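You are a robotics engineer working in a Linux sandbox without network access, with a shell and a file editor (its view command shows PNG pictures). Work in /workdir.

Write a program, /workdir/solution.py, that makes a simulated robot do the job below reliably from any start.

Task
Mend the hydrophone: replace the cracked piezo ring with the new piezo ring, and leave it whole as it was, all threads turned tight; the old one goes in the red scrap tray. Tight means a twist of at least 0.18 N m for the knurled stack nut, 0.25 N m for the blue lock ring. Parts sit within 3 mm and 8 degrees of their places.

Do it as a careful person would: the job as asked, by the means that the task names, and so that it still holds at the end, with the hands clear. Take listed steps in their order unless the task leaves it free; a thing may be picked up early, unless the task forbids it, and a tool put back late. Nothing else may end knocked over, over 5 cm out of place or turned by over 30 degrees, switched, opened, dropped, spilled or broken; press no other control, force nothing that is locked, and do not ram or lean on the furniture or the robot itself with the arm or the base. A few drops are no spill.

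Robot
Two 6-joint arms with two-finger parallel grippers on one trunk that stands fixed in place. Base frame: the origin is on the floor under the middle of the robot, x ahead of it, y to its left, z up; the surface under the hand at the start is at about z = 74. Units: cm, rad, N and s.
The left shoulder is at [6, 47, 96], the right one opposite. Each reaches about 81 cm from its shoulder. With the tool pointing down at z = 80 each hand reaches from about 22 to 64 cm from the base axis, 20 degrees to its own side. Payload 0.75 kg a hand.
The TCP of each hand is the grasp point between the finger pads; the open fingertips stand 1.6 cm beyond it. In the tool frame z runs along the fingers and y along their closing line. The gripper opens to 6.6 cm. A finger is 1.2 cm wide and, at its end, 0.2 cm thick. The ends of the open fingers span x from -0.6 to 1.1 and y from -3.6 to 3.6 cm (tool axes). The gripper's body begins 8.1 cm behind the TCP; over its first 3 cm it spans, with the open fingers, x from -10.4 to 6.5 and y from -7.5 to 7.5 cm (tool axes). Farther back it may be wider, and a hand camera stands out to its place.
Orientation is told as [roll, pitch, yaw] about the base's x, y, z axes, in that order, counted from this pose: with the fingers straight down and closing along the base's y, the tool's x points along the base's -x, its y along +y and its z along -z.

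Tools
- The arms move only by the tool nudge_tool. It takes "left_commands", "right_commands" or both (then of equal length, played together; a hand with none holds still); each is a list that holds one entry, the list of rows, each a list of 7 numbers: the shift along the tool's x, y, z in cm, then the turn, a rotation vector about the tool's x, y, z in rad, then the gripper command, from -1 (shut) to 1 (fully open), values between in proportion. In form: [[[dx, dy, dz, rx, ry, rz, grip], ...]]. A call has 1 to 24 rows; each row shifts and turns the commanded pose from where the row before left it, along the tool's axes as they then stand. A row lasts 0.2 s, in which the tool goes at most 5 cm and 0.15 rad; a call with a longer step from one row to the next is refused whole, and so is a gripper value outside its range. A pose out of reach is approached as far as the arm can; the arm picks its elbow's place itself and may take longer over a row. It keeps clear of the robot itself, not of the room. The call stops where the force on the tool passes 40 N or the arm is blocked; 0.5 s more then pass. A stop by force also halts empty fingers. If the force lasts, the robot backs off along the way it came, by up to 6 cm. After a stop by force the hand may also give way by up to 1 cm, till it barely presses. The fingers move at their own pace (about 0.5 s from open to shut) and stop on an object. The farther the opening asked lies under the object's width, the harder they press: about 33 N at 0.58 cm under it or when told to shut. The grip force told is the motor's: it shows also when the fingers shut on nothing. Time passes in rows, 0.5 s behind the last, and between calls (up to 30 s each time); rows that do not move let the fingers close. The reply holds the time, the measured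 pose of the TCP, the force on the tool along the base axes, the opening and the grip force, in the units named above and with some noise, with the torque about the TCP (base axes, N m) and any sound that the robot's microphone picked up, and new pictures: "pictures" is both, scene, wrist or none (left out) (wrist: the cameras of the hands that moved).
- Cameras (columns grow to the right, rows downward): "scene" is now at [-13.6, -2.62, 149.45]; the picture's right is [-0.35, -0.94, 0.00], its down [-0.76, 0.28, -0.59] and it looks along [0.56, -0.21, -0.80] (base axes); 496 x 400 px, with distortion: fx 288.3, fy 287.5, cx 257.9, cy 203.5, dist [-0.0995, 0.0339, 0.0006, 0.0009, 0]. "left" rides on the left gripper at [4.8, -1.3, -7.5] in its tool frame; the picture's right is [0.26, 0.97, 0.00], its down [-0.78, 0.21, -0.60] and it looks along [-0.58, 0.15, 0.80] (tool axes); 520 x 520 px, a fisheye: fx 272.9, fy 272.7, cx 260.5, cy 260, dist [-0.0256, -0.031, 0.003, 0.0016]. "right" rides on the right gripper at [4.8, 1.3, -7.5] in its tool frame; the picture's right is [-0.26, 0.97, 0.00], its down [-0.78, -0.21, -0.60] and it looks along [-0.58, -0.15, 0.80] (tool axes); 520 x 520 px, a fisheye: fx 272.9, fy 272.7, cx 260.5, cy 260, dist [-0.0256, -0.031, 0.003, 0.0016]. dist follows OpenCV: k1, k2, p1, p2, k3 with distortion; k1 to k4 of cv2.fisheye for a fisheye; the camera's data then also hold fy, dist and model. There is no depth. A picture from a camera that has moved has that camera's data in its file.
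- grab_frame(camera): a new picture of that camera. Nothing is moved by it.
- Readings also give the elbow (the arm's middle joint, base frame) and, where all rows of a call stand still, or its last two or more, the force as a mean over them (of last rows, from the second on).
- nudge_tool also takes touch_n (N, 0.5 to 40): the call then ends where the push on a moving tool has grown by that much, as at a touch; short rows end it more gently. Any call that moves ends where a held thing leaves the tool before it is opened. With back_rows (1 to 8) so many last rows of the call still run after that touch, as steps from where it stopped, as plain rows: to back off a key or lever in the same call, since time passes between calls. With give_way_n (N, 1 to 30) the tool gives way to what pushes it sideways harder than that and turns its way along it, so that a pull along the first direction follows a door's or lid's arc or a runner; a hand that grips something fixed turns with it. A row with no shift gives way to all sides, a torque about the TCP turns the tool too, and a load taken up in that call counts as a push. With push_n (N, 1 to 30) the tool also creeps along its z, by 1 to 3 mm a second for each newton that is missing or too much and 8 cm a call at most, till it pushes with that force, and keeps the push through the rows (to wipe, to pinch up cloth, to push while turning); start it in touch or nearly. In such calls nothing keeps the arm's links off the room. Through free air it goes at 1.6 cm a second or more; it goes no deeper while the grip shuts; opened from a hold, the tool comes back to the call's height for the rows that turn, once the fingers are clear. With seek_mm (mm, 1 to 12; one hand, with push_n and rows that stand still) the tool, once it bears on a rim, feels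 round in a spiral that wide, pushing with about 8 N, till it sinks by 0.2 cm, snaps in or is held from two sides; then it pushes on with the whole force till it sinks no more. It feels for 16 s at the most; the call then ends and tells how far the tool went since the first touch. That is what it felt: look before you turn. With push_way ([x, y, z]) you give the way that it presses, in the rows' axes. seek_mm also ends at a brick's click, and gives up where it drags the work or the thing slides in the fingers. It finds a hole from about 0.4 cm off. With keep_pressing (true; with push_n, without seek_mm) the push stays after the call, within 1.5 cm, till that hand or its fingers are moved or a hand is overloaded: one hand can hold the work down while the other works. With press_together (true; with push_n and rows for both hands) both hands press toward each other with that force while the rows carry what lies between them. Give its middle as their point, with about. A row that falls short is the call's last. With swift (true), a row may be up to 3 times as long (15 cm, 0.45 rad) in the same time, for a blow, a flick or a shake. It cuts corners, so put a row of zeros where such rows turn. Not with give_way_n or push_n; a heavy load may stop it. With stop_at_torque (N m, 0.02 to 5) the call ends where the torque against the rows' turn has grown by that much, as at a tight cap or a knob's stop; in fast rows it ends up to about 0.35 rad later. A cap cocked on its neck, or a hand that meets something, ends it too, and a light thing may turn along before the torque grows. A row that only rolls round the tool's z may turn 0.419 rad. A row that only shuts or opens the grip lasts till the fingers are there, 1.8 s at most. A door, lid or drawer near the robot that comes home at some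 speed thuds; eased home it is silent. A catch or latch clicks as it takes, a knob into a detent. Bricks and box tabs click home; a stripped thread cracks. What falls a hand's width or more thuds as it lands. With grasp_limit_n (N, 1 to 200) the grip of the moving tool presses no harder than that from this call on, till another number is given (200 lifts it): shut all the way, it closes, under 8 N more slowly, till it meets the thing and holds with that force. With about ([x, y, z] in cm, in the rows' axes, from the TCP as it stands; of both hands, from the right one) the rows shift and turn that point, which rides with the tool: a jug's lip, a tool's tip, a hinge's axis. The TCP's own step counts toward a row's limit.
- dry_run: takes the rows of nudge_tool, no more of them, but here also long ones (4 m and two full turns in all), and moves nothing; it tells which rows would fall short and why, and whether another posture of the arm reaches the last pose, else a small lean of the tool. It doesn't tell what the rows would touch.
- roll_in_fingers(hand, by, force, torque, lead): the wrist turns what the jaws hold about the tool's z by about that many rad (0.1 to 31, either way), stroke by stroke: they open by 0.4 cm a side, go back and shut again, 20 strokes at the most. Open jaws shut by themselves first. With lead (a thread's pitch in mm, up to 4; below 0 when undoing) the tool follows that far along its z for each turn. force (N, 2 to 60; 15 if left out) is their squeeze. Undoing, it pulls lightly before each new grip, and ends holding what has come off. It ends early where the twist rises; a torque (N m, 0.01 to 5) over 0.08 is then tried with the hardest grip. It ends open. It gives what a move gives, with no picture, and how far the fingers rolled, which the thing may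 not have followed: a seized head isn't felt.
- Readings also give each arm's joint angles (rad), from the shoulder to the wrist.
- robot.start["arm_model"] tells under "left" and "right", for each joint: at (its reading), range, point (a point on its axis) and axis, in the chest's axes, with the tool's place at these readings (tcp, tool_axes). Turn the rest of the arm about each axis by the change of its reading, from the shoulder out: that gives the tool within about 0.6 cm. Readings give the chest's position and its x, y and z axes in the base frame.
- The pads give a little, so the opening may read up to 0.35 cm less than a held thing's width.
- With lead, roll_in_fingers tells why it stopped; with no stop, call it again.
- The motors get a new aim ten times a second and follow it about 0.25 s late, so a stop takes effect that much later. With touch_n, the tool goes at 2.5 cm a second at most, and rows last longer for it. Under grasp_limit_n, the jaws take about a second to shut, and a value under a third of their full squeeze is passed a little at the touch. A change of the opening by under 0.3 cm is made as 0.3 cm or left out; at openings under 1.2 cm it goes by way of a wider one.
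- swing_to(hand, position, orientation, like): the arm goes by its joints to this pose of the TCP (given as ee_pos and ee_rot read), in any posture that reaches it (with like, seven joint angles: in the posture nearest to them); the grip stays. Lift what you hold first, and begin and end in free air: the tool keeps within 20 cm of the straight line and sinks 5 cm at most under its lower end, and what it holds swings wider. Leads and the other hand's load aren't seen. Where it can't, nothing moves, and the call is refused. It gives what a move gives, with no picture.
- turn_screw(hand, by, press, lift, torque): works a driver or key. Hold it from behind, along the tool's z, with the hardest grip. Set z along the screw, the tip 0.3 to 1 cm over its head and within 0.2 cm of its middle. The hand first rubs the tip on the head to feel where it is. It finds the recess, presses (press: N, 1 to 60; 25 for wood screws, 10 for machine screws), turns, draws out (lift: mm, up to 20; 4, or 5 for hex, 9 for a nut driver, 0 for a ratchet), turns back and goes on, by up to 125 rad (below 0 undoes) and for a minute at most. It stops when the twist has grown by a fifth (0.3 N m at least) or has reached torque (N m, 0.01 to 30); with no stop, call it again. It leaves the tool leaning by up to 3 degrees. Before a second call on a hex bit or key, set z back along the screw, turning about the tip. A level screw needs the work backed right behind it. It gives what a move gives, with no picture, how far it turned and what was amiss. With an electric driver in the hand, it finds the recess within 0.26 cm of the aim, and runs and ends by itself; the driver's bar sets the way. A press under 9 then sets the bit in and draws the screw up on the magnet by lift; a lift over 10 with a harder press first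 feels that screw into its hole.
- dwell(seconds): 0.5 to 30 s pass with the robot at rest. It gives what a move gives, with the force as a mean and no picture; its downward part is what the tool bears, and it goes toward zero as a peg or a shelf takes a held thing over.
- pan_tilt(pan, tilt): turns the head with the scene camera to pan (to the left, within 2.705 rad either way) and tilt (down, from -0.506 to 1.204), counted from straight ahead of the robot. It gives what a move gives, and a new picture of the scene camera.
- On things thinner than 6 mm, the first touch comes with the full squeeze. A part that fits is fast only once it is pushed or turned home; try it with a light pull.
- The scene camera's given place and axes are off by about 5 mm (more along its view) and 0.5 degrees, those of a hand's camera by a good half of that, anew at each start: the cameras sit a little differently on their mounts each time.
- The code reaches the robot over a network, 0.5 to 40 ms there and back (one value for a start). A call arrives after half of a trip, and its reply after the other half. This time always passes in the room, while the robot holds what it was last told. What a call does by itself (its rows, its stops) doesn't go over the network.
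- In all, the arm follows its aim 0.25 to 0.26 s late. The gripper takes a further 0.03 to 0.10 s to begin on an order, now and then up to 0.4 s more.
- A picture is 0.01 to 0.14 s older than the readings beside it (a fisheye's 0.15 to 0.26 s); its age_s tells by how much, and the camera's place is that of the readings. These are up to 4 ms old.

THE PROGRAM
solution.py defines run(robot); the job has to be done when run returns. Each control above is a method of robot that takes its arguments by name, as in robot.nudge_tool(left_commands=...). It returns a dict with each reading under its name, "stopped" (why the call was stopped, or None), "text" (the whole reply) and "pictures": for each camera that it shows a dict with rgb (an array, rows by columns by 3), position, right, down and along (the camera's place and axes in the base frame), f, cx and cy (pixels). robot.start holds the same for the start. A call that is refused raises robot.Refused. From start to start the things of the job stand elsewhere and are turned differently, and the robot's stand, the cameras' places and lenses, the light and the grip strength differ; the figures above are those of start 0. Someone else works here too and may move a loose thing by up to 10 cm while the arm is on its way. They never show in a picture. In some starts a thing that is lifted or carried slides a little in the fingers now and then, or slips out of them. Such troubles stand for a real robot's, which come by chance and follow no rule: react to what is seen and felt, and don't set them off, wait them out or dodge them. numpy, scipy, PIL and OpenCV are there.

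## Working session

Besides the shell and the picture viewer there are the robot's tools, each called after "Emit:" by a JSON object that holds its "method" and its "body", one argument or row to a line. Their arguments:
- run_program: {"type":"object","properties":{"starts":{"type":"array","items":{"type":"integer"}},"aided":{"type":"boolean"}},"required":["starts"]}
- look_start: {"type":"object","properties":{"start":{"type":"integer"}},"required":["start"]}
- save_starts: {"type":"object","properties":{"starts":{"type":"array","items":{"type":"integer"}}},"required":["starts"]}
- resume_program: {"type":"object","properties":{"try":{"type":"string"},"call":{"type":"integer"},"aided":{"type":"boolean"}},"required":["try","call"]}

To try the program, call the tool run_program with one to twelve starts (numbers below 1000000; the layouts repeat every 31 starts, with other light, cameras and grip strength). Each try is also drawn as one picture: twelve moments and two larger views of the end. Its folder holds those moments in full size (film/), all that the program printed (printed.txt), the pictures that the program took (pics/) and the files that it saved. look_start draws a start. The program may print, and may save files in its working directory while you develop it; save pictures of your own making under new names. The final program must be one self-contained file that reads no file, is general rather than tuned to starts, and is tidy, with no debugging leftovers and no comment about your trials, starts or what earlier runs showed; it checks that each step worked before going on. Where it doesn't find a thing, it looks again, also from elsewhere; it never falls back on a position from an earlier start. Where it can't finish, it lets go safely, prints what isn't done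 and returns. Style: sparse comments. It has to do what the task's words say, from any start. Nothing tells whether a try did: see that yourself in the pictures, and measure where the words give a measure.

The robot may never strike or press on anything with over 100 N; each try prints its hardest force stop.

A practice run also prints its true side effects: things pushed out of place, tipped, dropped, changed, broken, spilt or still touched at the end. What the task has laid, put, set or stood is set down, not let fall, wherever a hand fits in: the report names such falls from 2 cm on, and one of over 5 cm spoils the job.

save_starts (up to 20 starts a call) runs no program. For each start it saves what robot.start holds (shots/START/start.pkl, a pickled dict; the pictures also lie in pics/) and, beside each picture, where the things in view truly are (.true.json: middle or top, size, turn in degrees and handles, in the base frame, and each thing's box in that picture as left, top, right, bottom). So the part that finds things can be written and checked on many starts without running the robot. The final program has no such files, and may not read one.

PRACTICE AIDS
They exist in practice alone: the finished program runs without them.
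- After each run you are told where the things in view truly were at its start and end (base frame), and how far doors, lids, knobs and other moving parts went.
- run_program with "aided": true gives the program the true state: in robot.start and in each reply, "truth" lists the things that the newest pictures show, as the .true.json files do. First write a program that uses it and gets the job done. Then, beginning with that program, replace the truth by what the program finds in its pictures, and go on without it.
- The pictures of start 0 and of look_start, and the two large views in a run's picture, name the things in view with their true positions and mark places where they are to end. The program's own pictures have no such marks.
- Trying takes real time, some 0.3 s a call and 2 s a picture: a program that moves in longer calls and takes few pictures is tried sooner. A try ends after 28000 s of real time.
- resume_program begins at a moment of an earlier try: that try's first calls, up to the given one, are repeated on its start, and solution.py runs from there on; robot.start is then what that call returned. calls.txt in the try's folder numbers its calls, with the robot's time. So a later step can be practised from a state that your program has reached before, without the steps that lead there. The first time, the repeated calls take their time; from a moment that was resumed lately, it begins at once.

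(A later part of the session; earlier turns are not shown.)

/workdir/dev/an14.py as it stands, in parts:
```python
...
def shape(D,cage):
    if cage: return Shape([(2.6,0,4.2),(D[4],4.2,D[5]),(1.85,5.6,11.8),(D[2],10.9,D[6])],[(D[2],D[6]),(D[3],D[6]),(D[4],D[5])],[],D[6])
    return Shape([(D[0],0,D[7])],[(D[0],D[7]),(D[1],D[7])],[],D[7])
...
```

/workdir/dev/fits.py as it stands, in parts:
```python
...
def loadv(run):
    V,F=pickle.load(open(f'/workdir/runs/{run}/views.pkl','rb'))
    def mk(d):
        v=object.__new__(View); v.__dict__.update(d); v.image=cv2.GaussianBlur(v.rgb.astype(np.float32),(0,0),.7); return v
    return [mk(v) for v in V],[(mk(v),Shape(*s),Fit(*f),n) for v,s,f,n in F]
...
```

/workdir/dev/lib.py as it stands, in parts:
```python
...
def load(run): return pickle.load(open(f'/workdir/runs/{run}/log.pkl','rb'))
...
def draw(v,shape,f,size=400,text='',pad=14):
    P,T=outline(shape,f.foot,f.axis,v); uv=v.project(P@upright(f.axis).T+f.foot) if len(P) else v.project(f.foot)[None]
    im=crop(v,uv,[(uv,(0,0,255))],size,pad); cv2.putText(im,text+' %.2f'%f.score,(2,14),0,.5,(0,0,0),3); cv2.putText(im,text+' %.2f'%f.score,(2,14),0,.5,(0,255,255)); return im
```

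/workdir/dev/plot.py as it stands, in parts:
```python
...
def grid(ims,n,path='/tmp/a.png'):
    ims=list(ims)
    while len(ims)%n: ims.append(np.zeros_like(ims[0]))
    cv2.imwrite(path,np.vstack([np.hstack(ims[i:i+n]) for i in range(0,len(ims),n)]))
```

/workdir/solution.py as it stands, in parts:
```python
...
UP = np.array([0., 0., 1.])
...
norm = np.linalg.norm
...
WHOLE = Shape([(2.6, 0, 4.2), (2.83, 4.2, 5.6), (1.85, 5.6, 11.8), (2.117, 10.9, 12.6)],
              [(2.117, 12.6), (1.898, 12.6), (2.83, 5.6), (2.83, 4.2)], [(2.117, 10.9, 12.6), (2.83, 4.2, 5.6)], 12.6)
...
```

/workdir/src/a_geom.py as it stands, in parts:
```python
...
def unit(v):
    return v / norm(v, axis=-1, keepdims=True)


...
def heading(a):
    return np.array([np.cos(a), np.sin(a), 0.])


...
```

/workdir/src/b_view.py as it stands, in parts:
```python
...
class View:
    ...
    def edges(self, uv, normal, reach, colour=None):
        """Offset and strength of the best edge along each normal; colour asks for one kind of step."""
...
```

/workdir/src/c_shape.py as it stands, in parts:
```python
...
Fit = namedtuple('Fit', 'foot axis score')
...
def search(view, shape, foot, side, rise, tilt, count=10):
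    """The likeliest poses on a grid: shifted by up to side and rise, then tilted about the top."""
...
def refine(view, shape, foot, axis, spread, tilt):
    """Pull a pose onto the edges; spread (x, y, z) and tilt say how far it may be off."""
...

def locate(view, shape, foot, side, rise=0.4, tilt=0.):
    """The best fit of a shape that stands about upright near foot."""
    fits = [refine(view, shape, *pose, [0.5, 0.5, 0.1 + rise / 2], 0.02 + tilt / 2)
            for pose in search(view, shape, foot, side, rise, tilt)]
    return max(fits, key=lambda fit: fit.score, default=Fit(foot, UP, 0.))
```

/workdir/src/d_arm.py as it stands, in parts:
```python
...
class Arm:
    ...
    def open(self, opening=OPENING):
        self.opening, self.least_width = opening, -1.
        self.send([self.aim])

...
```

```bash
cd /workdir && cat src/j_job.py
```

```text
# Looks at the cage for calibration: height over it, turn of the hand, distance in front of it.
FIRST_LOOKS = [(7, 0, 0), (7, 1.2, 0), (13, 0.5, 4), (9, -0.5, 3), (6, -1.2, 0)]
ROUND_LOOKS = [(4.5, -2.7, 0), (4.5, -1.35, 0), (11, -0.4, 3), (4.5, 0, 0), (4.5, 1.35, 0), (4.5, 2.7, 0)]
# The same for the holder: height, turn, distance, lean.
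SIDE_LOOKS = [(8, 0, 9, 0.55), (4, 0.3, 7, 0.7), (4, -0.3, 7, 0.6), (6, 0.1, 12, 0.9), (3, 0, 6, 0.77)]


class Job:
    def __init__(self, robot):
        self.link = Link(robot)
        self.arms = [Arm(self.link, side) for side in ('left', 'right')]
        self.stack, self.new = hydrophone(), piezo('new piezo ring', None)
        self.lying = []
        self.scene_error = np.zeros(3)
        self.mat = self.tray = self.foot = self.plan = self.worker = self.holder = self.way = None
        self.holding = False

    # Getting about

    def blocks(self, back=0., but=None):
        blocks = surroundings(self.mat, back) + body_blocks(self.foot) + [tray_block(self.tray)] * (but is not self.tray)
        if self.holding:
            blocks += hand_blocks(*hold_pose(self.foot, self.way), 1.2)
        return blocks + [part.block() for part in self.lying if part is not but]

    def rise(self, arm, level=CRUISE):
        if arm.p[2] < level - 0.7:
            arm.shift(at(arm.p, level))

    def go(self, arm, p, R, level=CRUISE):
        """Up, over everything and down again, unless the hand is as good as there."""
        if gap(arm.p, p) > 4 or norm(rotvec(arm.R.T @ R)) > 0.3:
            self.rise(arm, level)
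            arm.travel(at(p, max(level, p[2])), R)
        if norm(arm.p - p) > 0.8:
            arm.shift(p, R)

    def go_home(self, arm):
        self.go(arm, at((30, 40 * np.sign(arm.kin.shoulder[1])), TABLE + 28), tool(0))

    # Looking

    def scene(self):
        for arm in self.arms:
            if not (self.holding and arm is self.holder):
                self.go_home(arm)
        view = View(self.link.call('pan_tilt', pan=0., tilt=0.93)['pictures']['scene'])
        view.p = view.p - self.scene_error
        return view

    def survey(self):
        view = self.scene()
        self.mat = find_mat(view)
        foot = fit_whole(view, find_cage(view, self.mat), 3.5, 0, 0).foot
        if self.foot is not None:
            self.scene_error += at(foot - self.foot, 0)
            view.p -= at(foot - self.foot, 0)
            self.mat = find_mat(view)
        else:
            self.foot = at(foot, TABLE)
        self.tray = find_tray(view, self.mat)
        self.new.foot = find_strays(view, self.mat, body_blocks(self.foot) + [tray_block(self.tray)], True)[0]
        self.lying = [self.new]

    def calibrate(self, arm, poses):
        """Look at the cage from these poses and fit the arm to what it saw; gives the hydrophone's foot."""
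        views, arm.opening = [], OPENING
        for p, R in poses:
            self.go(arm, p, R)
            views.append(arm.look())
        if not arm.sights:
            fit_mount(arm, views)
        arm.sights.append([])
        foot = None
        for _ in range(2):
            fits = []
            for view in map(arm.posed, views):
                guess = find_cage(view, self.mat) if foot is None else foot
                if guess is not None:
                    fits.append((view, fit_whole(view, guess, *((3, 1.2, 0.14) if foot is None else (0.8, 0.4, 0.04)))))
            arm.sights[-1] = [(view.motors, (fit.foot + WHOLE.top * fit.axis - view.p) @ view.R)
                              for view, fit in fits if fit.score > 0.45]
            foot, misses = fit_joints(arm)
        return foot, [arm.posed(view) for view in views]

    def looks_from_above(self, arm, looks):
        poses, facing = [], arm.facing(self.foot)
        for height, turn, distance in looks:
            p, R = self.foot + (WHOLE.top + height) * UP - distance * heading(facing + turn), tool(facing + turn)
            poses += [(p - back * heading(facing), R) for back in range(20)
                      if arm.reaches(p - back * heading(facing), R)][:1]
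        return poses

    def looks_from_the_side(self, arm):
        poses = [(self.foot + (WHOLE.top + height) * UP - distance * heading(self.way + turn),
                  flipped(self.way + turn, lean)) for height, turn, distance, lean in SIDE_LOOKS]
        return [(p, R) for p, R in poses if arm.reaches(p, R) and clearance(*hand_balls(p, R, OPENING), self.blocks()) > 2]

    # Setting up

    def choose_station(self):
        self.survey()
        while True:
            self.plan = make_plan(self.arms, self.mat, self.foot, self.tray, self.new.foot)
            self.worker, self.holder, self.way = self.plan.worker, self.plan.holder, self.plan.heading
            if self.worker.sights:
                break
            self.foot = self.calibrate(self.worker, self.looks_from_above(self.worker, FIRST_LOOKS))[0]
            self.survey()
        self.origin = self.foot
        for part, spot in zip([*self.stack[::-1], self.new], self.plan.spots):
            part.spot = spot

    def take_body(self, R):
        """Take the whole hydrophone by its lock ring."""
        arm = self.worker
        arm.opening = OPENING
        self.go(arm, self.foot + (WHOLE.top + 3.5) * UP, R)
        fit = fit_whole(arm.look(), self.foot, 1.5, 0.4, 0.03)
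        top = fit.foot + WHOLE.top * fit.axis
        self.foot = at(top, TABLE)
        p = top - (WHOLE.top - BLUE_GRIP) * UP + 0.3 * R[:, 2] * [1, 1, 0]
        arm.settle(p + 2 * UP, R, 0.2, 2.)
        arm.settle(p, R, 0.2, free=False)
        if not arm.grip(200, 5.3, 5.9):
            raise Trouble('the hydrophone could not be gripped')
        return p - self.foot

    def let_body_go(self, hold):
        self.foot = at(self.worker.p - hold, TABLE)
        self.worker.relax()
        self.worker.open()
        self.rise(self.worker)

    def drag(self, route):
        arm, blocks = self.worker, surroundings(self.mat, max(p[0] for p in route) + 5)
        points = [at(p, TABLE + BLUE_GRIP) for p in route]
        choices = [tool(arm.facing(route[1]) + swing, lean) for lean in LEANS for swing in rad([0, 20, -20, 40, -40])]
        R = next((R for R in choices if clearance(*hand_balls(points, R, OPENING), blocks).min() > 0.5
                  and all(arm.reaches(p, R, CRUISE + 1.5) for p in points)), None)
        if R is None:
            raise Trouble('the hydrophone is out of reach')
        hold = self.take_body(R)
        for p in route[1:]:
            arm.shift(p + hold, R, 0.6)
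        self.let_body_go(hold)

    def swivel(self, by):
        yaw = self.worker.facing(self.foot) - by / 2
        hold = self.take_body(tool(yaw))
        self.worker.spin(self.foot + hold, yaw, by, step=0.1)
        self.let_body_go(hold)

    def bring_to_station(self):
        if gap(self.foot, self.plan.station) > 0.7:
            self.drag(self.plan.route)
        arm = self.worker
        self.foot, views = self.calibrate(arm, self.looks_from_above(arm, ROUND_LOOKS))
        gland = self.first_gland = find_gland(views, self.foot)
        for _ in range(3):
            if abs(wrap(self.way + np.pi - gland)) < 0.09:
                break
            self.swivel(wrap(self.way + np.pi - gland))
            self.go(arm, self.foot + (WHOLE.top + 3) * UP - 2 * heading(self.way), tool(self.way))
            view = arm.look()
            fit = fit_whole(view, self.foot, 1., 0.2, 0.02)
            self.foot = at(fit.foot + WHOLE.top * fit.axis, TABLE)
            gland = find_gland([view], self.foot)
        self.way = wrap(gland + np.pi)
        self.go_home(arm)
        self.holder_foot = self.calibrate(self.holder, self.looks_from_the_side(self.holder))[0]

    def hold(self):
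        arm, foot, way = self.holder, self.holder_foot, self.way
        self.go_home(self.worker)
        for _ in range(3):
            arm.opening = 3.3
            self.go(arm, *hold_pose(foot, way, 4.5))
            arm.settle(*hold_pose(foot, way, 4.5), 0.3)
            view = arm.look()
            seen = find_gland([view], foot)
            arm.settle(*hold_pose(foot, way, 2), 0.2)
            arm.settle(*hold_pose(foot, way), 0.25, free=False)
            if arm.grip(200, 0.9, 1.7):
                arm.relax()
                self.holding = True
                return
            arm.open(3.3)
            arm.shift(*hold_pose(foot, way, 4.5))
        raise Trouble('the cable gland could not be gripped')

    def unhold(self):
        arm = self.holder
        self.go_home(self.worker)
        arm.relax()
        arm.open(3.3)
        arm.shift(arm.p - 4.5 * arm.R[:, 2], step=1.5)
        self.holding = False
        self.go_home(arm)

    # Loose parts

    def grasp(self, arm, part, R):
        """Shut the fingers on a part that has just been seen."""
        p = part.foot + (part.height - part.depth) * UP + 0.4 * R[:, 2] * [1, 1, 0]
        arm.settle(p + (part.depth + 0.7) * UP, R, 0.15, 2.)
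        arm.settle(p, R, 0.13, free=False)
        if not arm.grip(part.force, part.width - 0.3, part.width + 0.3):
            arm.open(part.width + 1.7)
            return False
        part.hang = (part.foot - arm.p) @ arm.R * [1, 0, 1]
        return True

    def pick(self, arm, part, R):
        arm.opening = part.width + 1.7
        for side in (2.2, 1.):
            self.go(arm, part.foot + (part.height + 3.5) * UP, R)
            fit = sight(arm.look(), part.shape, part.foot, side, 0.8)
            if not fit:
                return False
            off, part.foot = norm(fit.foot - part.foot), fit.foot
            if off < 1.2:
                break
        if not self.grasp(arm, part, R):
            return False
        self.lying.remove(part)
        return True

    def lay(self, arm, part, spot, R):
        p, level = spot - R @ part.hang, max(CRUISE, TABLE + WHOLE.top + 1 - part.hang @ R[2])
        self.go(arm, p + 1.5 * UP, R, level)
        arm.settle(p + 1.2 * UP, R, 0.25)
        arm.shift(p - 0.25 * UP, R, 0.4)
        part.foot = at(arm.p + arm.R @ part.hang, spot[2])
        arm.open(part.width + 1.6)
        self.lying.append(part)
        self.rise(arm)

    def move(self, part, spot):
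        points = [part.foot + 0.45 * UP, spot + 0.45 * UP]
        arm, poses = best_poses([self.worker, self.holder], points, self.blocks(part.foot[0] + 3, part))
        for other in self.arms:
            if other is not arm:
                self.go_home(other)
        if not self.pick(arm, part, poses[0]):
            raise Trouble('not picked')
        self.lay(arm, part, spot, poses[1])

    def park(self, part):
        p = part.spot + (part.height - part.depth) * UP
        R = best_pose(self.worker, p, 0., self.blocks(), part.width + 1.7)[1]
        self.lay(self.worker, part, part.spot, R)

    # On the hydrophone

    def strokes(self, level, pitch, by, window, widths):
        """Turn what sits at this level on the stud, stroke by stroke, with the hand's yaw inside the window."""
        arm, (first, last) = self.worker, window[::int(np.sign(by))]
        rise = pitch * (last - first) / (2 * np.pi)
        for _ in range(int(np.ceil(by / (last - first)))):
            p, yaw = self.foot + level * UP, last + wrap(bearing(-arm.R[:, 0]) - (first + last) / 2) - (last - first) / 2
            arm.spin(p, yaw, first - yaw, step=0.145)
            if norm(arm.p - p) > 0.15:
                arm.settle(p, tool(first), 0.15, free=False)
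            if not arm.grip(200, *widths):
                raise Trouble('slipped')
            arm.spin(p, first, last - first, rise)
            arm.open(min(OPENING, widths[1] + 1))
            level += rise
        return level

    def draw_off(self, part, most):
        """Pull the gripped part up; false if it holds fast."""
        arm = self.worker
        p, R = at(self.foot, arm.p[2]), tool(bearing(-arm.R[:, 0]))
        for pull in np.arange(0.8, most + 0.01, 0.4):
            arm.shift(p + pull * UP, R, 0.3)
            if arm.p[2] - p[2] > pull - 0.4:
                top = TABLE + (11.8 if part.shape is CAGE else STUD_TOP)
                arm.shift(at(p, max(CRUISE, top + 1.6 + part.hang[2])), R, 0.7)
                return True
        arm.shift(p, R, 0.3)
        arm.open(part.width + 1.7)
        return False

    def take_off(self, part):
        arm, facing = self.worker, self.way + np.pi
        R, clear = tool(facing), max(STUD_TOP, part.seat + part.height)
        arm.opening = part.width + 1.7
        self.go(arm, self.foot + (clear + 2.5) * UP, R)
        fit = sight(arm.look(), part.shape, self.foot + part.seat * UP, 1.)
        if fit and part.shape is not CAP:
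            self.foot = at(fit.foot, TABLE)
        part.foot = self.foot + part.seat * UP
        if part.shape is CAGE:
            arm.opening = OPENING
            arm.settle(self.foot + (BLUE_GRIP + 2) * UP, R, 0.15, 2.)
            arm.settle(self.foot + BLUE_GRIP * UP, R, 0.2, free=False)
            self.strokes(BLUE_GRIP, 0.2, 3.3 * 2 * np.pi, (facing - 0.39, facing + 0.39), (5.3, 5.9))
            arm.shift(self.foot + (clear + 0.7) * UP, R)
        if part.name == 'stack nut':
            level, ahead = part.seat + part.height - part.depth, arm.facing(self.foot)
            arm.settle(self.foot + (level + 1.5) * UP, R, 0.12, 2.)
            arm.settle(self.foot + level * UP, R, 0.15, free=False)
            self.strokes(level, 0.1, 7 * 2 * np.pi, (ahead - 2.5, ahead + 2.5), (2.2, 2.58))
            part.foot = part.foot + 0.67 * UP
            R = tool(ahead + 2.5)
        if not self.grasp(arm, part, R):
            raise Trouble('not gripped')
        if not self.draw_off(part, 3.2 if part.shape is CAP else 0.8):
            raise Trouble('not free')
        self.stack.pop()
        self.park(part)
```

```bash
cd /workdir && cat dev/wrap.py dev/g1.py dev/lib.py dev/fits.py dev/t4.py dev/t5.py dev/d.sh dev/lg.py dev/pics.py; ls runs runs/030_start1; cat runs/030_start1/dbg.txt | head -80
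```

```text
import pickle, time, traceback, sys, os, io
np.set_printoptions(precision=2, suppress=True, linewidth=220)
DBG = open('dbg.txt', 'w')
def dbg(*a): print(*a, file=DBG, flush=True)
class Logged:
    def __init__(s, robot, base=0):
        s._r = robot; s.start = robot.start; s.Refused = robot.Refused; s.log = [('start', {}, robot.start)]; s.base = base; s.truth = {}
    @property
    def n(s): return s.base + len(s.log) - 1
    def __getattr__(s, name):
        f = getattr(s._r, name)
        def g(**kw):
            t0 = time.time(); r = f(**kw); r['wall'] = time.time() - t0; s.log.append((name, kw, r)); s.truth.update(truths(r))
            if r.get('stopped') or r.get('heard'): dbg('   !! #%d' % s.n, r.get('stopped'), r.get('heard'))
            return r
        return g
    def save(s): pickle.dump(s.log, open('log.pkl', 'wb'))
def truths(r): return {t['name'] + ('*' if t['name'] == 'piezo ring' and t['centre'][2] > 78 else ''): t for t in r.get('truth', []) if 'centre' in t}
def tr(r, *keys):
    return '; '.join('%s %s y%d t%d' % (n.split()[-1] if 'piezo' not in n else n[:7], t['centre'], t['yaw'], t['tilt']) for n, t in truths(r).items() if any(k in n for k in keys or ('hydrophone b', 'hydrophone c', 'lock', 'cage', 'nut', 'insul', 'electr', 'piezo r')))
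def show(a, tag=''):
    dbg('  ', tag, '#%d' % a.link.robot.n, a.side[0], a.p, 'yaw %.0f' % np.degrees(bearing(-a.R[:, 0])), 'F', a.reading('wrist_force'), 'T', a.reading('ft_torque'), 'w', a.width)
VIEWS = []; FITS = []; JOB = []
def hook(owner, name, after):
    f = owner[name] if isinstance(owner, dict) else getattr(owner, name)
    def g(*a, **k):
        r = f(*a, **k); after(r, *a, **k); return r
    if isinstance(owner, dict): owner[name] = g
    else: setattr(owner, name, g)
def _fit(r, view, shape, *a):
    FITS.append((copy(view), shape, r, getattr(view, 'n', JOB[0].link.robot.n)))
    dbg('     fit #%d' % FITS[-1][3], 'h%.1f' % shape.top, r.foot, 'tilt', np.degrees(r.axis[:2]).round(1), 's %.2f' % r.score)
def _look(v, a): v.n = a.link.robot.n; v.side = a.side; VIEWS.append(v); v.truth = truths(a.link.reply)
hook(globals(), 'refine', _fit); hook(Arm, 'look', _look)
hook(globals(), 'fit_mount', lambda r, a, v: dbg('   mount %.2f' % r, a.eye))
hook(globals(), 'fit_joints', lambda r, a: dbg('   joints', a.side, r[0], r[1].round(1), np.degrees(a.offset)))
hook(globals(), 'find_gland', lambda r, *a: dbg('   gland', r and round(np.degrees(r)), tr(JOB[0].link.reply, 'body')))
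hook(globals(), 'find_tray', lambda r, *a: dbg('   tray', r, tr(JOB[0].link.reply, 'tray')))
hook(globals(), 'find_strays', lambda r, *a: dbg('   strays', *r[:4]))
hook(globals(), 'make_plan', lambda r, *a: dbg('   plan', r.worker.side, r.station, round(np.degrees(r.heading)), r.margin, 'via', r.route[1], 'spots', *[p[:2] for p in r.spots]))
hook(Arm, 'grip', lambda r, a, *k: show(a, 'grip' if r else 'GRIP FAILED'))
class Pk(pickle.Pickler):
    def persistent_id(s, o):
        if isinstance(o, Link): return 'link'
        for n in ('CAP', 'CAGE'):
            if o is globals()[n]: return n
        if type(o) in (Shape, Mat, Tray, Plan): return (type(o).__name__, *o)
        if type(o) in (Arm, Part, Kinematics, Job): return None
    def reducer_override(s, o):
        if type(o) in (Arm, Part, Kinematics, Job): return (dict, ((('__class', type(o).__name__), ('__dict', o.__dict__)),))
        return NotImplemented
def thaw(o, seen):
    if id(o) in seen: return seen[id(o)]
    if isinstance(o, dict) and '__class' in o:
        x = seen[id(o)] = object.__new__(globals()[o['__class']]); x.__dict__.update({k: thaw(v, seen) for k, v in o['__dict'].items()}); return x
    if type(o) is list: return [thaw(v, seen) for v in o]
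    if isinstance(o, Plan): return Plan(*[thaw(v, seen) for v in o])
    return o
def checkpoint(job, name):
    r = job.link.robot; job.t = job.link.reply['t']; job.n = r.n; job.step = name
    Pk(open('ck_%d.pkl' % r.n, 'wb')).dump(job); dbg('== %s done #%d t=%.0f' % (name, r.n, job.t), tr({'truth': list(r.truth.values())}, 'body'))
def begin(robot):
    if robot.start['t'] == 0:
        JOB.append(Job(Logged(robot))); return JOB[0]
    import glob
    for f in sorted(glob.glob('/workdir/runs/*/ck_*.pkl'), key=os.path.getmtime)[::-1]:
        link = Link(Logged(robot)); u = pickle.Unpickler(open(f, 'rb'))
        u.persistent_load = lambda i: link if i == 'link' else globals()[i] if isinstance(i, str) else globals()[i[0]](*i[1:])
        job = thaw(u.load(), {})
        if abs(job.t - robot.start['t']) < 0.3 and norm(job.arms[1].kin.forward(job.arms[1].solved[1])[0] - job.arms[1].read_pose()[0]) < 0.3:
            link.robot.base = job.n; dbg('resumed', f, job.step); JOB.append(job); return job
    raise Exception('no checkpoint')
def finish(job):
    job.link.robot.save()
    light = lambda v: {k: x for k, x in v.__dict__.items() if k != 'image'}
    pickle.dump(([light(v) for v in VIEWS], [(light(v), tuple(s), tuple(f), n) for v, s, f, n in FITS]), open('views.pkl', 'wb'))
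def steps(robot, table):
    job = begin(robot); names = [n for n, _ in table]; t0 = time.time()
    try:
        for name, f in table[names.index(job.step) + 1 if hasattr(job, 'step') else 0:]:
            f(job); checkpoint(job, name)
    except Exception:
        dbg(traceback.format_exc()); print(traceback.format_exc()[-300:])
    finally:
        finish(job); dbg('real %.0f s' % (time.time() - t0))
def bare(j):
    a = j.worker; R = tool(j.way + np.pi)
    for z, y in ((13.5, 0), (16.5, 0), (13.5, np.pi / 2), (13.5, -np.pi)):
        y = a.facing(j.foot) + wrap(j.way + np.pi + y - a.facing(j.foot))
        if a.reaches(j.foot + z * UP, tool(y)): j.go(a, j.foot + z * UP, tool(y)); a.look()
def run(robot):
    T = [('choose', Job.choose_station), ('station', Job.bring_to_station), ('stage', lambda j: j.move(j.new, j.new.spot)), ('hold', Job.hold)]
    T += [('off%d' % i, lambda j: j.take_off(j.stack[-1])) for i in range(7)] + [('bare', bare)]
    steps(robot, T)
import sys, pickle, glob, json, os
sys.path.insert(0,'/workdir/dev')
for f in sorted(glob.glob('/workdir/src/*.py')): exec(compile(open(f).read(), f, 'exec'))
from plot import grid, scatter
np.set_printoptions(precision=3, suppress=True, linewidth=200)
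def load(run): return pickle.load(open(f'/workdir/runs/{run}/log.pkl','rb'))
def start(s): return pickle.load(open(f'/workdir/shots/{s}/start.pkl','rb'))
def readpose(r,side): return np.array(r[side+'_ee_pos'],float), Rotation.from_euler('xyz', r[side+'_ee_rot']).as_matrix() @ DOWN
def shots(run):
    last=None
    for i,(n,k,r) in enumerate(load(run)):
        if 'left_ee_pos' in r: last=r
        for c,p in r.get('pictures',{}).items():
            if c!='scene': yield i,c,p,last,r,n
def crop(v,uv,marks=(),size=400,pad=25,gamma=.7):
    lo=np.maximum(uv.min(0)-pad,0); hi=uv.max(0)+pad; s=int(min(max(hi-lo),v.rgb.shape[0])); c=(lo+hi)/2; o=np.clip((c-s/2).astype(int),0,np.array(v.rgb.shape[1::-1])-s)
    im=(255*(v.rgb[o[1]:o[1]+s,o[0]:o[0]+s,::-1]/255.)**gamma).astype(np.uint8); k=size/s
    im=cv2.resize(im,(size,size),interpolation=cv2.INTER_CUBIC)
    for pts,col in marks:
        for q in pts: cv2.circle(im,tuple((((q-o+.5)*k-.5)*16).astype(int).tolist()),16,col,-1,cv2.LINE_AA,4)
    return im
MOUNT0={'right':(np.array([4.82,1.26,-7.41]),rotation([-0.448,-0.583,1.759])),'left':(np.array([4.8,-1.3,-7.37]),rotation([-0.544,-0.419,1.265]))}
OFF1={'left':rad([-1.0, 0.233, 0.096, 2.776, -0.297, -2.022]),'right':rad([0.065, 0.422, -0.251, 0.06, -0.443, 0.433])}
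def joints(K,r,side): return K.inverse(*readpose(r,side),np.array(r[side+'_joint angles'])[K.used])[0]
def posed(K,pic,r,side,off,m=np.zeros(6)):
    v=View(pic); v.q=joints(K,r,side); P,R=K.forward(v.q+off); v.p=P+R@(MOUNT0[side][0]+m[:3]); v.R=R@MOUNT0[side][1]@rotation(m[3:]); v.hand=(P,R,r[side+'_grip_width']); return v
def truths(r): return {t['name']:t for t in r.get('truth',[]) if 'centre' in t}
def draw(v,shape,f,size=400,text='',pad=14):
    P,T=outline(shape,f.foot,f.axis,v); uv=v.project(P@upright(f.axis).T+f.foot) if len(P) else v.project(f.foot)[None]
    im=crop(v,uv,[(uv,(0,0,255))],size,pad); cv2.putText(im,text+' %.2f'%f.score,(2,14),0,.5,(0,0,0),3); cv2.putText(im,text+' %.2f'%f.score,(2,14),0,.5,(0,255,255)); return im
from lib import *
def loadv(run):
    V,F=pickle.load(open(f'/workdir/runs/{run}/views.pkl','rb'))
    def mk(d):
        v=object.__new__(View); v.__dict__.update(d); v.image=cv2.GaussianBlur(v.rgb.astype(np.float32),(0,0),.7); return v
    return [mk(v) for v in V],[(mk(v),Shape(*s),Fit(*f),n) for v,s,f,n in F]
if __name__=='__main__':
    V,F=loadv(sys.argv[1]); sel=eval(sys.argv[2]) if len(sys.argv)>2 else range(len(F)); size=int(sys.argv[4]) if len(sys.argv)>4 else 260
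    F=[F[i]+(i,) for i in sel if i<len(F)]
    grid([cv2.rotate(draw(v,s,f,size,'%d #%d'%(i,n)),cv2.ROTATE_180) if 0 else draw(v,s,f,size,'%d #%d'%(i,n)) for v,s,f,n,i in F],int(sys.argv[3]) if len(sys.argv)>3 else 6)
from fits import *
V,F=loadv('030_start1')
G=[]
for v in V:
    c=at((44.47,-7.13),74) if v.n<20 else at((43.59,-9.35),74) if v.n<50 else at((42.9,-9.2),74) if v.n<60 else at((42.55,-9.76),74)
    best=max((refine(v,WHOLE,c+[dx,dy,0],UP,[1,1,1],.1) for dx in np.arange(-.6,.7,.2) for dy in np.arange(-.6,.7,.2)),key=lambda f:f.score); G.append((v,best))
print([round(f.score,2) for v,f in G])
rs=np.arange(1.4,3.0,.02); zs=np.arange(3.5,12.8,.05); M=np.zeros((len(zs),len(rs))); N=M.copy()
a=np.arange(48)*np.pi/24
for v,f in G:
    Q=upright(f.axis); P=np.stack(np.broadcast_arrays(rs[None,:,None]*np.cos(a),rs[None,:,None]*np.sin(a),zs[:,None,None]),-1).reshape(-1,3); T=np.tile(np.c_[-np.sin(a),np.cos(a),0*a],(len(P)//48,1))
    uv,n=v.normals(P@Q.T+f.foot,T@Q.T); g=norm(v.sample(v.image,uv+n*.7)-v.sample(v.image,uv-n*.7),axis=1); M+=np.sqrt(g).reshape(len(zs),len(rs),48).mean(2)
M/=len(G); pk=(M==cv2.dilate(M,np.ones((7,5))))
for i,j in sorted(zip(*np.nonzero(pk)),key=lambda k:-M[k])[:10]: print('r %.2f z %.2f  %.2f'%(rs[j],zs[i],M[i,j]))
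pickle.dump([(v.n,tuple(f)) for v,f in G],open('/tmp/G.pkl','wb'))
from fits import *
import time
V,F=loadv('030_start1'); G=dict(pickle.load(open('/tmp/G.pkl','rb'))); rng=np.random.default_rng(0)
for args,sp in (((3,1.2,.14),1),((.8,.4,.04),.3)):
    o=[];t=time.time()
    for v in V:
        g=Fit(*G[v.n]); row=[]
        for k in range(4):
            f=locate(v,WHOLE,g.foot+rng.normal(size=3)*[sp,sp,.5*sp],*args); e=norm(f.foot+12.6*f.axis-g.foot-12.6*g.axis); row.append('%.2f/%.2f'%(e,f.score) if e>.15 else '.')
        o.append('%d(%.2f):'%(v.n,refine(v,WHOLE,g.foot,g.axis,[1,1,1],.1).score)+' '.join(row))
    print(*o,'%.2fs'%((time.time()-t)/4/len(V)))
#!/bin/bash
sed 's/piezo r \[50.5, 6.1[^;]*;//; s/array//g; s/np.float64//g; s/cage \[44.4, -27.6[^;]*;//; s/cap \[35.7[^;]*;//; s/ring \[44.4, -27.6[^;]*;//' /workdir/runs/$1/dbg.txt | cut -c1-${2:-260}
import sys; sys.path.insert(0,'/workdir/dev')
from base import *
log=pickle.load(open(f'/workdir/runs/{sys.argv[1]}/log.pkl','rb'))
a,b=int(sys.argv[2]),int(sys.argv[3])
for i,(n,k,r) in enumerate(log):
    if not a<=i<=b or n=='grab_frame': continue
    sides=[s for s in ('left','right') if s+'_commands' in k or k.get('hand')==s]
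    for s in sides:
        rows=np.array(k[s+'_commands'][0]) if s+'_commands' in k else np.zeros((0,7))
        ex=[l[:150] for l in r['text'].split('\n') if not l.startswith(('t:','left_','right_','chest','head','left joints','right joints','stops so far'))]
        print(i,r['t'],n[:5],s[0],len(rows),rows[:,:6].sum(0).round(2),{x:y for x,y in k.items() if 'comm' not in x},'p',r[s+'_ee_pos'],'F',r[s+'_wrist_force'],'T',r[s+'_ft_torque'],'w',r[s+'_grip_width'],ex or '')
import sys; sys.path.insert(0,'/workdir/dev')
from base import *
from plot import *
run=sys.argv[1]
log=pickle.load(open(f'/workdir/runs/{run}/log.pkl','rb'))
P=[(i,c,p) for i,(n,k,r) in enumerate(log) if i for c,p in r.get('pictures',{}).items()]
sel=eval(sys.argv[2]) if len(sys.argv)>2 else range(len(P))
n=int(sys.argv[3]) if len(sys.argv)>3 else 4
box=eval(sys.argv[4]) if len(sys.argv)>4 else (0,520,0,520)
size=int(sys.argv[5]) if len(sys.argv)>5 else 400
ims=[]
for k in sel:
    i,c,p=P[k]; im=cv2.rotate(p['rgb'][box[0]:box[1],box[2]:box[3],::-1],cv2.ROTATE_180) if c!='scene' else p['rgb'][:,:,::-1]
    im=cv2.resize(im,(size,size*(box[1]-box[0])//(box[3]-box[2])),interpolation=cv2.INTER_CUBIC); cv2.putText(im,f'{k} #{i} {c}',(2,14),0,.5,(0,255,255)); ims.append(im)
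print(len(P),'pictures'); grid(ims,n)
runs:
002_start1
003_start1
004_start1
004_start4
006_start1
007_start1
008_start1
009_start1
010_start1
011_start1
012_start1
013_start1
014_start1
015_start1
016_start1
017_start1
018_start1
019_start1
020_start1
021_start1
022_start1
022_start4
023_start1
024_start10
024_start13
024_start19
024_start4
025_start1
026_start1
027_start1
028_start1
029_start1
030_start1

runs/030_start1:
calls.txt
ck_15.pkl
ck_69.pkl
dbg.txt
film
film.png
log.pkl
pics
printed.txt
solution.py
views.pkl
     fit #3 h12.6 [42.32 -5.29 74.3 ] tilt [-10.6  -2.5] s 0.62
   tray Tray(middle=array([39.4 ,  3.47, 74.  ]), angle=np.float32(0.055498514)) 
   strays [50.75  7.   74.  ] [ 52.75 -22.75  74.  ] [48.25 -9.5  74.  ] [ 48.5 -27.5  74. ]
   plan right [44.  -8.5 74. ] -20 1.0 via [43.16 -6.9  74.  ] spots [ 49.75 -16.  ] [ 49.75 -24.75] [ 48.5 -31. ] [ 43.5  -22.25] [ 43.5  -27.25] [ 39.75 -17.25] [ 38.5  -22.25] [ 39.75 -31.  ]
   mount 1.00 [ 4.43  1.38 -8.96]
     fit #5 h12.6 [45.77 -6.54 73.59] tilt [-4.2 -2.6] s 0.75
     fit #7 h12.6 [46.19 -5.36 73.9 ] tilt [-6.5 -7.9] s 0.86
     fit #9 h12.6 [46.03 -6.4  72.57] tilt [-4.9 -1.2] s 0.65
     fit #11 h12.6 [46.26 -7.77 72.78] tilt [-4.6  3.4] s 0.66
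     fit #13 h12.6 [44.58 -7.16 73.83] tilt [0.6 0.3] s 0.85
   joints right [44.79 -7.75 74.  ] [0.9 0.5 4.6 4.3 0.8] [ 0.   -0.29  0.06 -0.88  0.9   1.13]
     fit #5 h12.6 [44.77 -8.1  74.16] tilt [-0.1  1.4] s 0.85
     fit #7 h12.6 [45.43 -6.89 74.09] tilt [-2.9 -3.8] s 0.87
     fit #9 h12.6 [44.74 -8.17 74.06] tilt [0.2 1.2] s 0.88
     fit #11 h12.6 [45.77 -7.69 73.23] tilt [-2.9 -0.5] s 0.60
     fit #13 h12.6 [44.64 -8.01 74.14] tilt [0.4 1.3] s 0.85
   joints right [44.47 -7.13 74.  ] [0.7 0.3 0.3 4.1 0.5] [-0.   -0.23 -0.08  0.44  0.42  1.63]
     fit #15 h12.6 [42.33 -5.29 74.23] tilt [-10.4  -2.4] s 0.63
   tray Tray(middle=array([41.5 ,  1.62, 74.  ]), angle=np.float32(0.0)) 
   strays [52.75  5.25 74.  ] [ 50.25 -11.25  74.  ] [ 55.   -24.75  74.  ] [ 50.75 -29.25  74.  ]
   plan right [ 44. -10.  74.] -20 1.0 via [44.23 -8.57 74.  ] spots [ 49.75 -17.25] [ 49.75 -26.  ] [ 49.75 -33.5 ] [ 43.5 -23.5] [ 44.75 -29.75] [ 39.75 -18.5 ] [ 39.75 -27.25] [ 41.  -33.5]
== choose done #15 t=32 body [45.4, -7.0, 79.5] y-87 t0
     fit #17 h12.6 [44.36 -6.97 74.08] tilt [ 0.7 -0.5] s 0.79
   grip #24 r [44.63 -6.98 79.19] yaw 45 F [4.4, 5.9, 2.5] T [-0.09, 0.03, 0.0] w 5.6
     fit #32 h12.6 [ 42.57 -10.31  73.39] tilt [2.9 4.2] s 0.62
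     fit #34 h12.6 [ 45.41 -11.08  73.56] tilt [-8.6  7.2] s 0.70
     fit #36 h12.6 [44.78 -9.5  73.01] tilt [-4.6  1.6] s 0.66
     fit #38 h12.6 [44.58 -8.62 73.31] tilt [-4.2 -2.1] s 0.63
     fit #40 h12.6 [43.62 -9.47 73.64] tilt [-1.2  1.8] s 0.69
     fit #42 h12.6 [42.1  -9.29 74.03] tilt [6.3 0.1] s 0.66
   joints right [43.18 -9.1  74.  ] [3.8 4.2 3.7 4.  2.5 1.2] [-0.02 -0.02 -0.65  1.08  1.15  2.58]
     fit #32 h12.6 [43.02 -9.09 74.25] tilt [ 1.1 -0. ] s 0.81
     fit #34 h12.6 [42.89 -9.14 74.23] tilt [1.6 0.1] s 0.86
     fit #36 h12.6 [43.88 -8.52 73.07] tilt [-2.2 -2.5] s 0.62
     fit #38 h12.6 [42.91 -9.02 74.19] tilt [ 1.5 -0.8] s 0.84
     fit #40 h12.6 [43.07 -9.16 74.25] tilt [ 1.1 -0.1] s 0.84
     fit #42 h12.6 [43.01 -9.11 74.29] tilt [ 1.3 -0. ] s 0.81
   joints right [43.59 -9.35 74.  ] [0.8 0.4 4.4 1.  1.  1. ] [ 0.   -0.25  0.05  0.19  0.26  1.76]
   gland 4 body [44.4, -9.2, 79.5] y-86 t0
     fit #45 h12.6 [43.43 -9.46 74.05] tilt [0.7 0.5] s 0.77
   grip #49 r [43.57 -9.41 78.69] yaw -33 F [1.5, 3.1, 1.2] T [-0.22, 0.22, -0.02] w 5.55
     fit #57 h12.6 [42.87 -9.23 74.04] tilt [0.7 0.4] s 0.84
   gland 160 body [42.4, -8.8, 79.5] y69 t0
   mount 0.85 [ 4.16 -1.28 -8.82]
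     fit #61 h12.6 [44.11 -9.17 74.35] tilt [-2.1 -0.3] s 0.84
     fit #63 h12.6 [44.03 -9.34 74.55] tilt [-2.6 -0.1] s 0.82
     fit #65 h12.6 [43.56 -9.28 73.96] tilt [-1.4 -0.8] s 0.86
     fit #67 h12.6 [43.8  -9.98 74.8 ] tilt [-2.2  0.4] s 0.91
     fit #69 h12.6 [43.62 -9.65 74.35] tilt [-1.9  0. ] s 0.86
   joints left [42.55 -9.76 74.  ] [0.4 0.4 0.5 0.3 0.4] [-0.   -0.36  0.12  2.66 -0.29 -0.98]
     fit #61 h12.6 [42.56 -9.89 73.99] tilt [0.1 0.7] s 0.85
     fit #63 h12.6 [42.63 -9.86 73.96] tilt [-0.2  0.5] s 0.81
     fit #65 h12.6 [42.5  -9.88 73.98] tilt [0.3 0.4] s 0.86
     fit #67 h12.6 [42.58 -9.87 73.96] tilt [0.1 0.5] s 0.92
     fit #69 h12.6 [42.5  -9.92 73.99] tilt [0.2 0.7] s 0.86
   joints left [42.55 -9.76 74.  ] [0.4 0.4 0.5 0.3 0.4] [-0.   -0.37  0.12  2.66 -0.3  -0.99]
== station done #69 t=143 body [42.4, -8.8, 79.5] y69 t0
Traceback (most recent call last):
  File "solution.py", line 1276, in steps
    f(job); checkpoint(job, name)
    ~^^^^^
  File "solution.py", line 1287, in <lambda>
    T = [('choose', Job.choose_station), ('station', Job.bring_to_station), ('stage', lambda j: j.move(j.new, j.new.spot)), ('hold', Job.hold)]
                                                                                                ~~~~~~^^^^^^^^^^^^^^^^^^^
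  File "solution.py", line 1125, in move
    if not self.pick(arm, part, poses[0]):
                                ~~~~~^^^
TypeError: 'NoneType' object is not subscriptable

real 235 s
```

View /workdir/runs/030_start1/film.png

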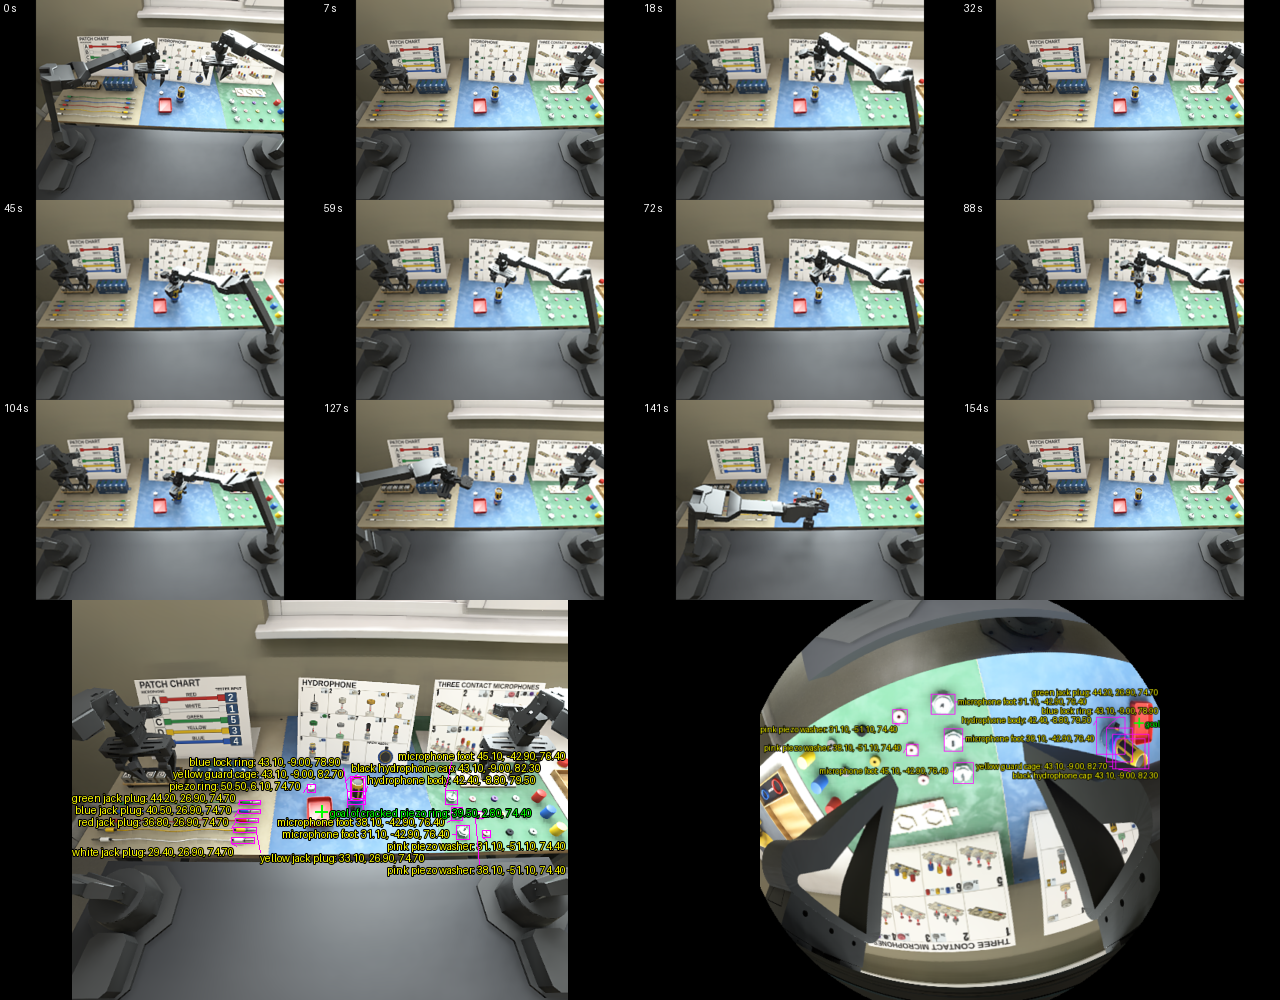

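```bash
cd /workdir && cat dev/plot.py && cd dev && python t4.py && time python t5.py
```

```text
import numpy as np, cv2
def scatter(x,y,c=None,w=260,h=200,line=False,title=''):
    im=np.full((h,w,3),255,np.uint8); x=np.asarray(x,float); y=np.asarray(y,float)
    x0,x1,y0,y1=x.min(),x.max()+1e-9,y.min(),y.max()+1e-9
    f=lambda a,b:(int(10+(a-x0)/(x1-x0)*(w-20)),int(h-22-(b-y0)/(y1-y0)*(h-40)))
    cv2.line(im,f(0,y0),f(0,y1),(200,200,200)); cv2.line(im,f(x0,0),f(x1,0),(200,200,200))
    for i in range(len(x)):
        col=(0,0,0) if c is None else ((0,0,255) if c[i]>0 else (255,0,0) if c[i]<0 else (0,160,0))
        cv2.circle(im,f(x[i],y[i]),2,col,-1)
        if line and i: cv2.line(im,f(x[i-1],y[i-1]),f(x[i],y[i]),(120,120,120))
    cv2.putText(im,'x %.4g..%.4g %s'%(x0,x1,title),(2,h-5),0,.4,(0,0,0)); cv2.putText(im,'y %.4g..%.4g'%(y0,y1),(2,12),0,.4,(0,0,0))
    cv2.rectangle(im,(0,0),(w-1,h-1),(0,0,0)); return im
def grid(ims,n,path='/tmp/a.png'):
    ims=list(ims)
    while len(ims)%n: ims.append(np.zeros_like(ims[0]))
    cv2.imwrite(path,np.vstack([np.hstack(ims[i:i+n]) for i in range(0,len(ims),n)]))
[np.float64(0.77), np.float64(0.8), np.float64(0.85), np.float64(0.73), np.float64(0.81), np.float64(0.78), np.float64(0.76), np.float64(0.84), np.float64(0.8), np.float64(0.81), np.float64(0.82), np.float64(0.8), np.float64(0.77), np.float64(0.81), np.float64(0.82), np.float64(0.78), np.float64(0.84), np.float64(0.91), np.float64(0.85)]
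r 1.90 z 12.60  11.28
r 2.12 z 12.60  8.01
r 1.74 z 11.50  7.63
r 1.52 z 11.70  6.92
r 2.20 z 12.05  6.82
r 2.10 z 10.65  6.48
r 2.24 z 5.75  5.67
r 2.24 z 7.15  5.09
r 1.92 z 6.25  5.05
r 2.82 z 5.50  4.55
5(0.77):0.17/0.62 0.30/0.69 0.30/0.69 0.30/0.69 7(0.79):0.19/0.71 . 0.18/0.71 . 9(0.84):1.47/0.64 1.45/0.66 . . 11(0.73):0.28/0.60 0.20/0.59 0.40/0.59 0.98/0.80 13(0.82):. . 0.96/0.53 . 17(0.78):. . . . 32(0.75):. . . . 34(0.85):. . 0.24/0.66 . 36(0.78):2.69/0.68 . 0.15/0.65 . 38(0.81):. . . . 40(0.84):. . . . 42(0.80):0.19/0.61 . . . 45(0.76):. . . . 57(0.80):. . . . 61(0.81):. . . . 63(0.78):. . . . 65(0.84):. . . . 67(0.91):. . . . 69(0.84):. . . . 0.41s
5(0.77):. . . . 7(0.79):. . . . 9(0.84):. . 0.61/0.60 . 11(0.73):0.27/0.59 0.27/0.59 0.27/0.60 0.57/0.62 13(0.82):. . 0.37/0.59 . 17(0.78):. . . . 32(0.75):. 0.24/0.55 . . 34(0.85):. . . . 36(0.78):. . . . 38(0.81):. . . . 40(0.84):. . . . 42(0.80):. . . . 45(0.76):. . . . 57(0.80):. . . . 61(0.81):. . . . 63(0.78):. . . . 65(0.84):. . . . 67(0.91):. . . . 69(0.84):. . . . 0.09s
real	0m39.036s
user	0m38.266s
sys	0m0.928s
```

```bash
cd /workdir/dev && cat > t6.py <<'E'
from fits import *
V,F=loadv('030_start1'); G=dict(pickle.load(open('/tmp/G.pkl','rb')))
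ims=[]
for v in V:
    if v.n in (5,9,11,13,32,36,61,67):
        g=Fit(*G[v.n]); ims.append(draw(v,WHOLE,g,320,'#%d'%v.n,20))
grid(ims,4)
E
python t6.py
```

```text
(no output)
```

View /tmp/a.png

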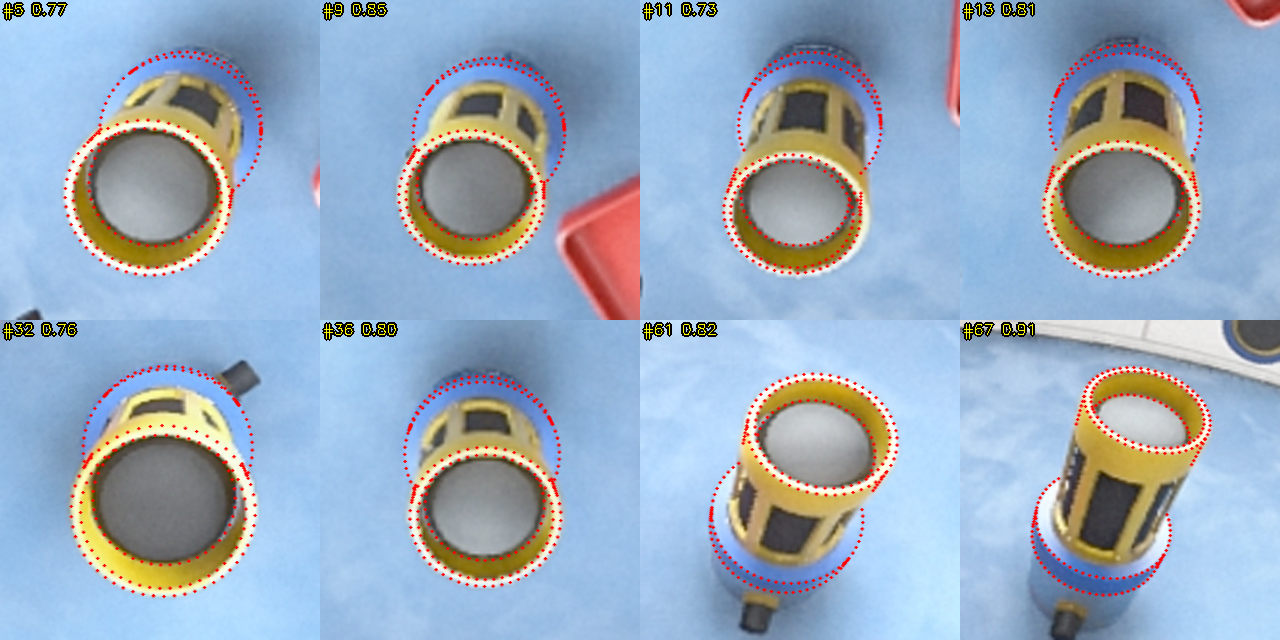

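```bash
cd /workdir && python - <<'E'
import re
s=open('src/c_shape.py').read()
i=s.index('def locate(')
s=s[:i]+'''def locate(view, shape, foot, side, rise=0.4, tilt=0.):
    """The best fit of a shape that stands about upright near foot, or None. Hops shake it off neighbouring edges."""
    def best(poses):
        fits = [refine(view, shape, *pose, [0.5, 0.5, 0.1 + rise / 2], 0.02 + tilt / 2) for pose in poses]
        return max(fits, key=lambda fit: fit.score, default=Fit(foot, UP, 0.))

    fit = best(search(view, shape, foot, side, rise, tilt))
    for _ in range(4):
        ray = fit.foot + shape.top * fit.axis - view.p
        hops = [0.011 * norm(ray) * heading(a) + s * min(0.05 * norm(ray), rise) * unit(ray)
                for a in np.arange(6) * np.pi / 3 for s in (-1, 0, 1)]
        other = best([(fit.foot + hop, fit.axis) for hop in hops])
        if other.score < fit.score + 0.02:
            break
        fit = other
    return fit if fit.score > 0.4 else None
'''
open('src/c_shape.py','w').write(s)
E
cd dev && cat > t5.py <<'E'
from fits import *
import time
V,F=loadv('030_start1'); G=dict(pickle.load(open('/tmp/G.pkl','rb'))); rng=np.random.default_rng(0)
for v in V:
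    g=Fit(*G[v.n]); G[v.n]=tuple(max([g]+[locate(v,WHOLE,g.foot+rng.normal(size=3)*.3,1,.8,.1) for _ in range(2)],key=lambda f:f.score))
for args,sp in (((3,1.2,.14),1),((.8,.4,.04),.3)):
    o=[];t=time.time()
    for v in V:
        g=Fit(*G[v.n]); row=[]
        for k in range(3):
            f=locate(v,WHOLE,g.foot+rng.normal(size=3)*[sp,sp,.5*sp],*args); e=norm(f.foot+12.6*f.axis-g.foot-12.6*g.axis); row.append('%.2f/%.2f'%(e,f.score) if e>.15 else '.')
        o.append('%d(%.2f):'%(v.n,g.score)+' '.join(row))
    print(*o,'%.2fs'%((time.time()-t)/3/len(V)))
E
python t5.py
```

```text
5(0.77):. . . 7(0.80):. . . 9(0.85):3.33/0.67 . . 11(0.81):. 0.23/0.79 . 13(0.82):. . . 17(0.78):0.28/0.61 . . 32(0.76):. . . 34(0.85):. . . 36(0.81):3.01/0.67 0.15/0.65 . 38(0.81):. . . 40(0.82):. . . 42(0.86):. . . 45(0.77):. . . 57(0.81):. . . 61(0.82):. . . 63(0.78):. . . 65(0.85):. . . 67(0.91):. . . 69(0.85):. . . 0.68s
5(0.77):. . . 7(0.80):. . . 9(0.85):. . . 11(0.81):. 0.96/0.73 . 13(0.82):. . . 17(0.78):. . . 32(0.76):. . . 34(0.85):. . . 36(0.81):. . . 38(0.81):. . . 40(0.82):. . . 42(0.86):. . . 45(0.77):. . . 57(0.81):. . . 61(0.82):. . . 63(0.78):. . . 65(0.85):. . . 67(0.91):. . . 69(0.85):. . . 0.35s
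```

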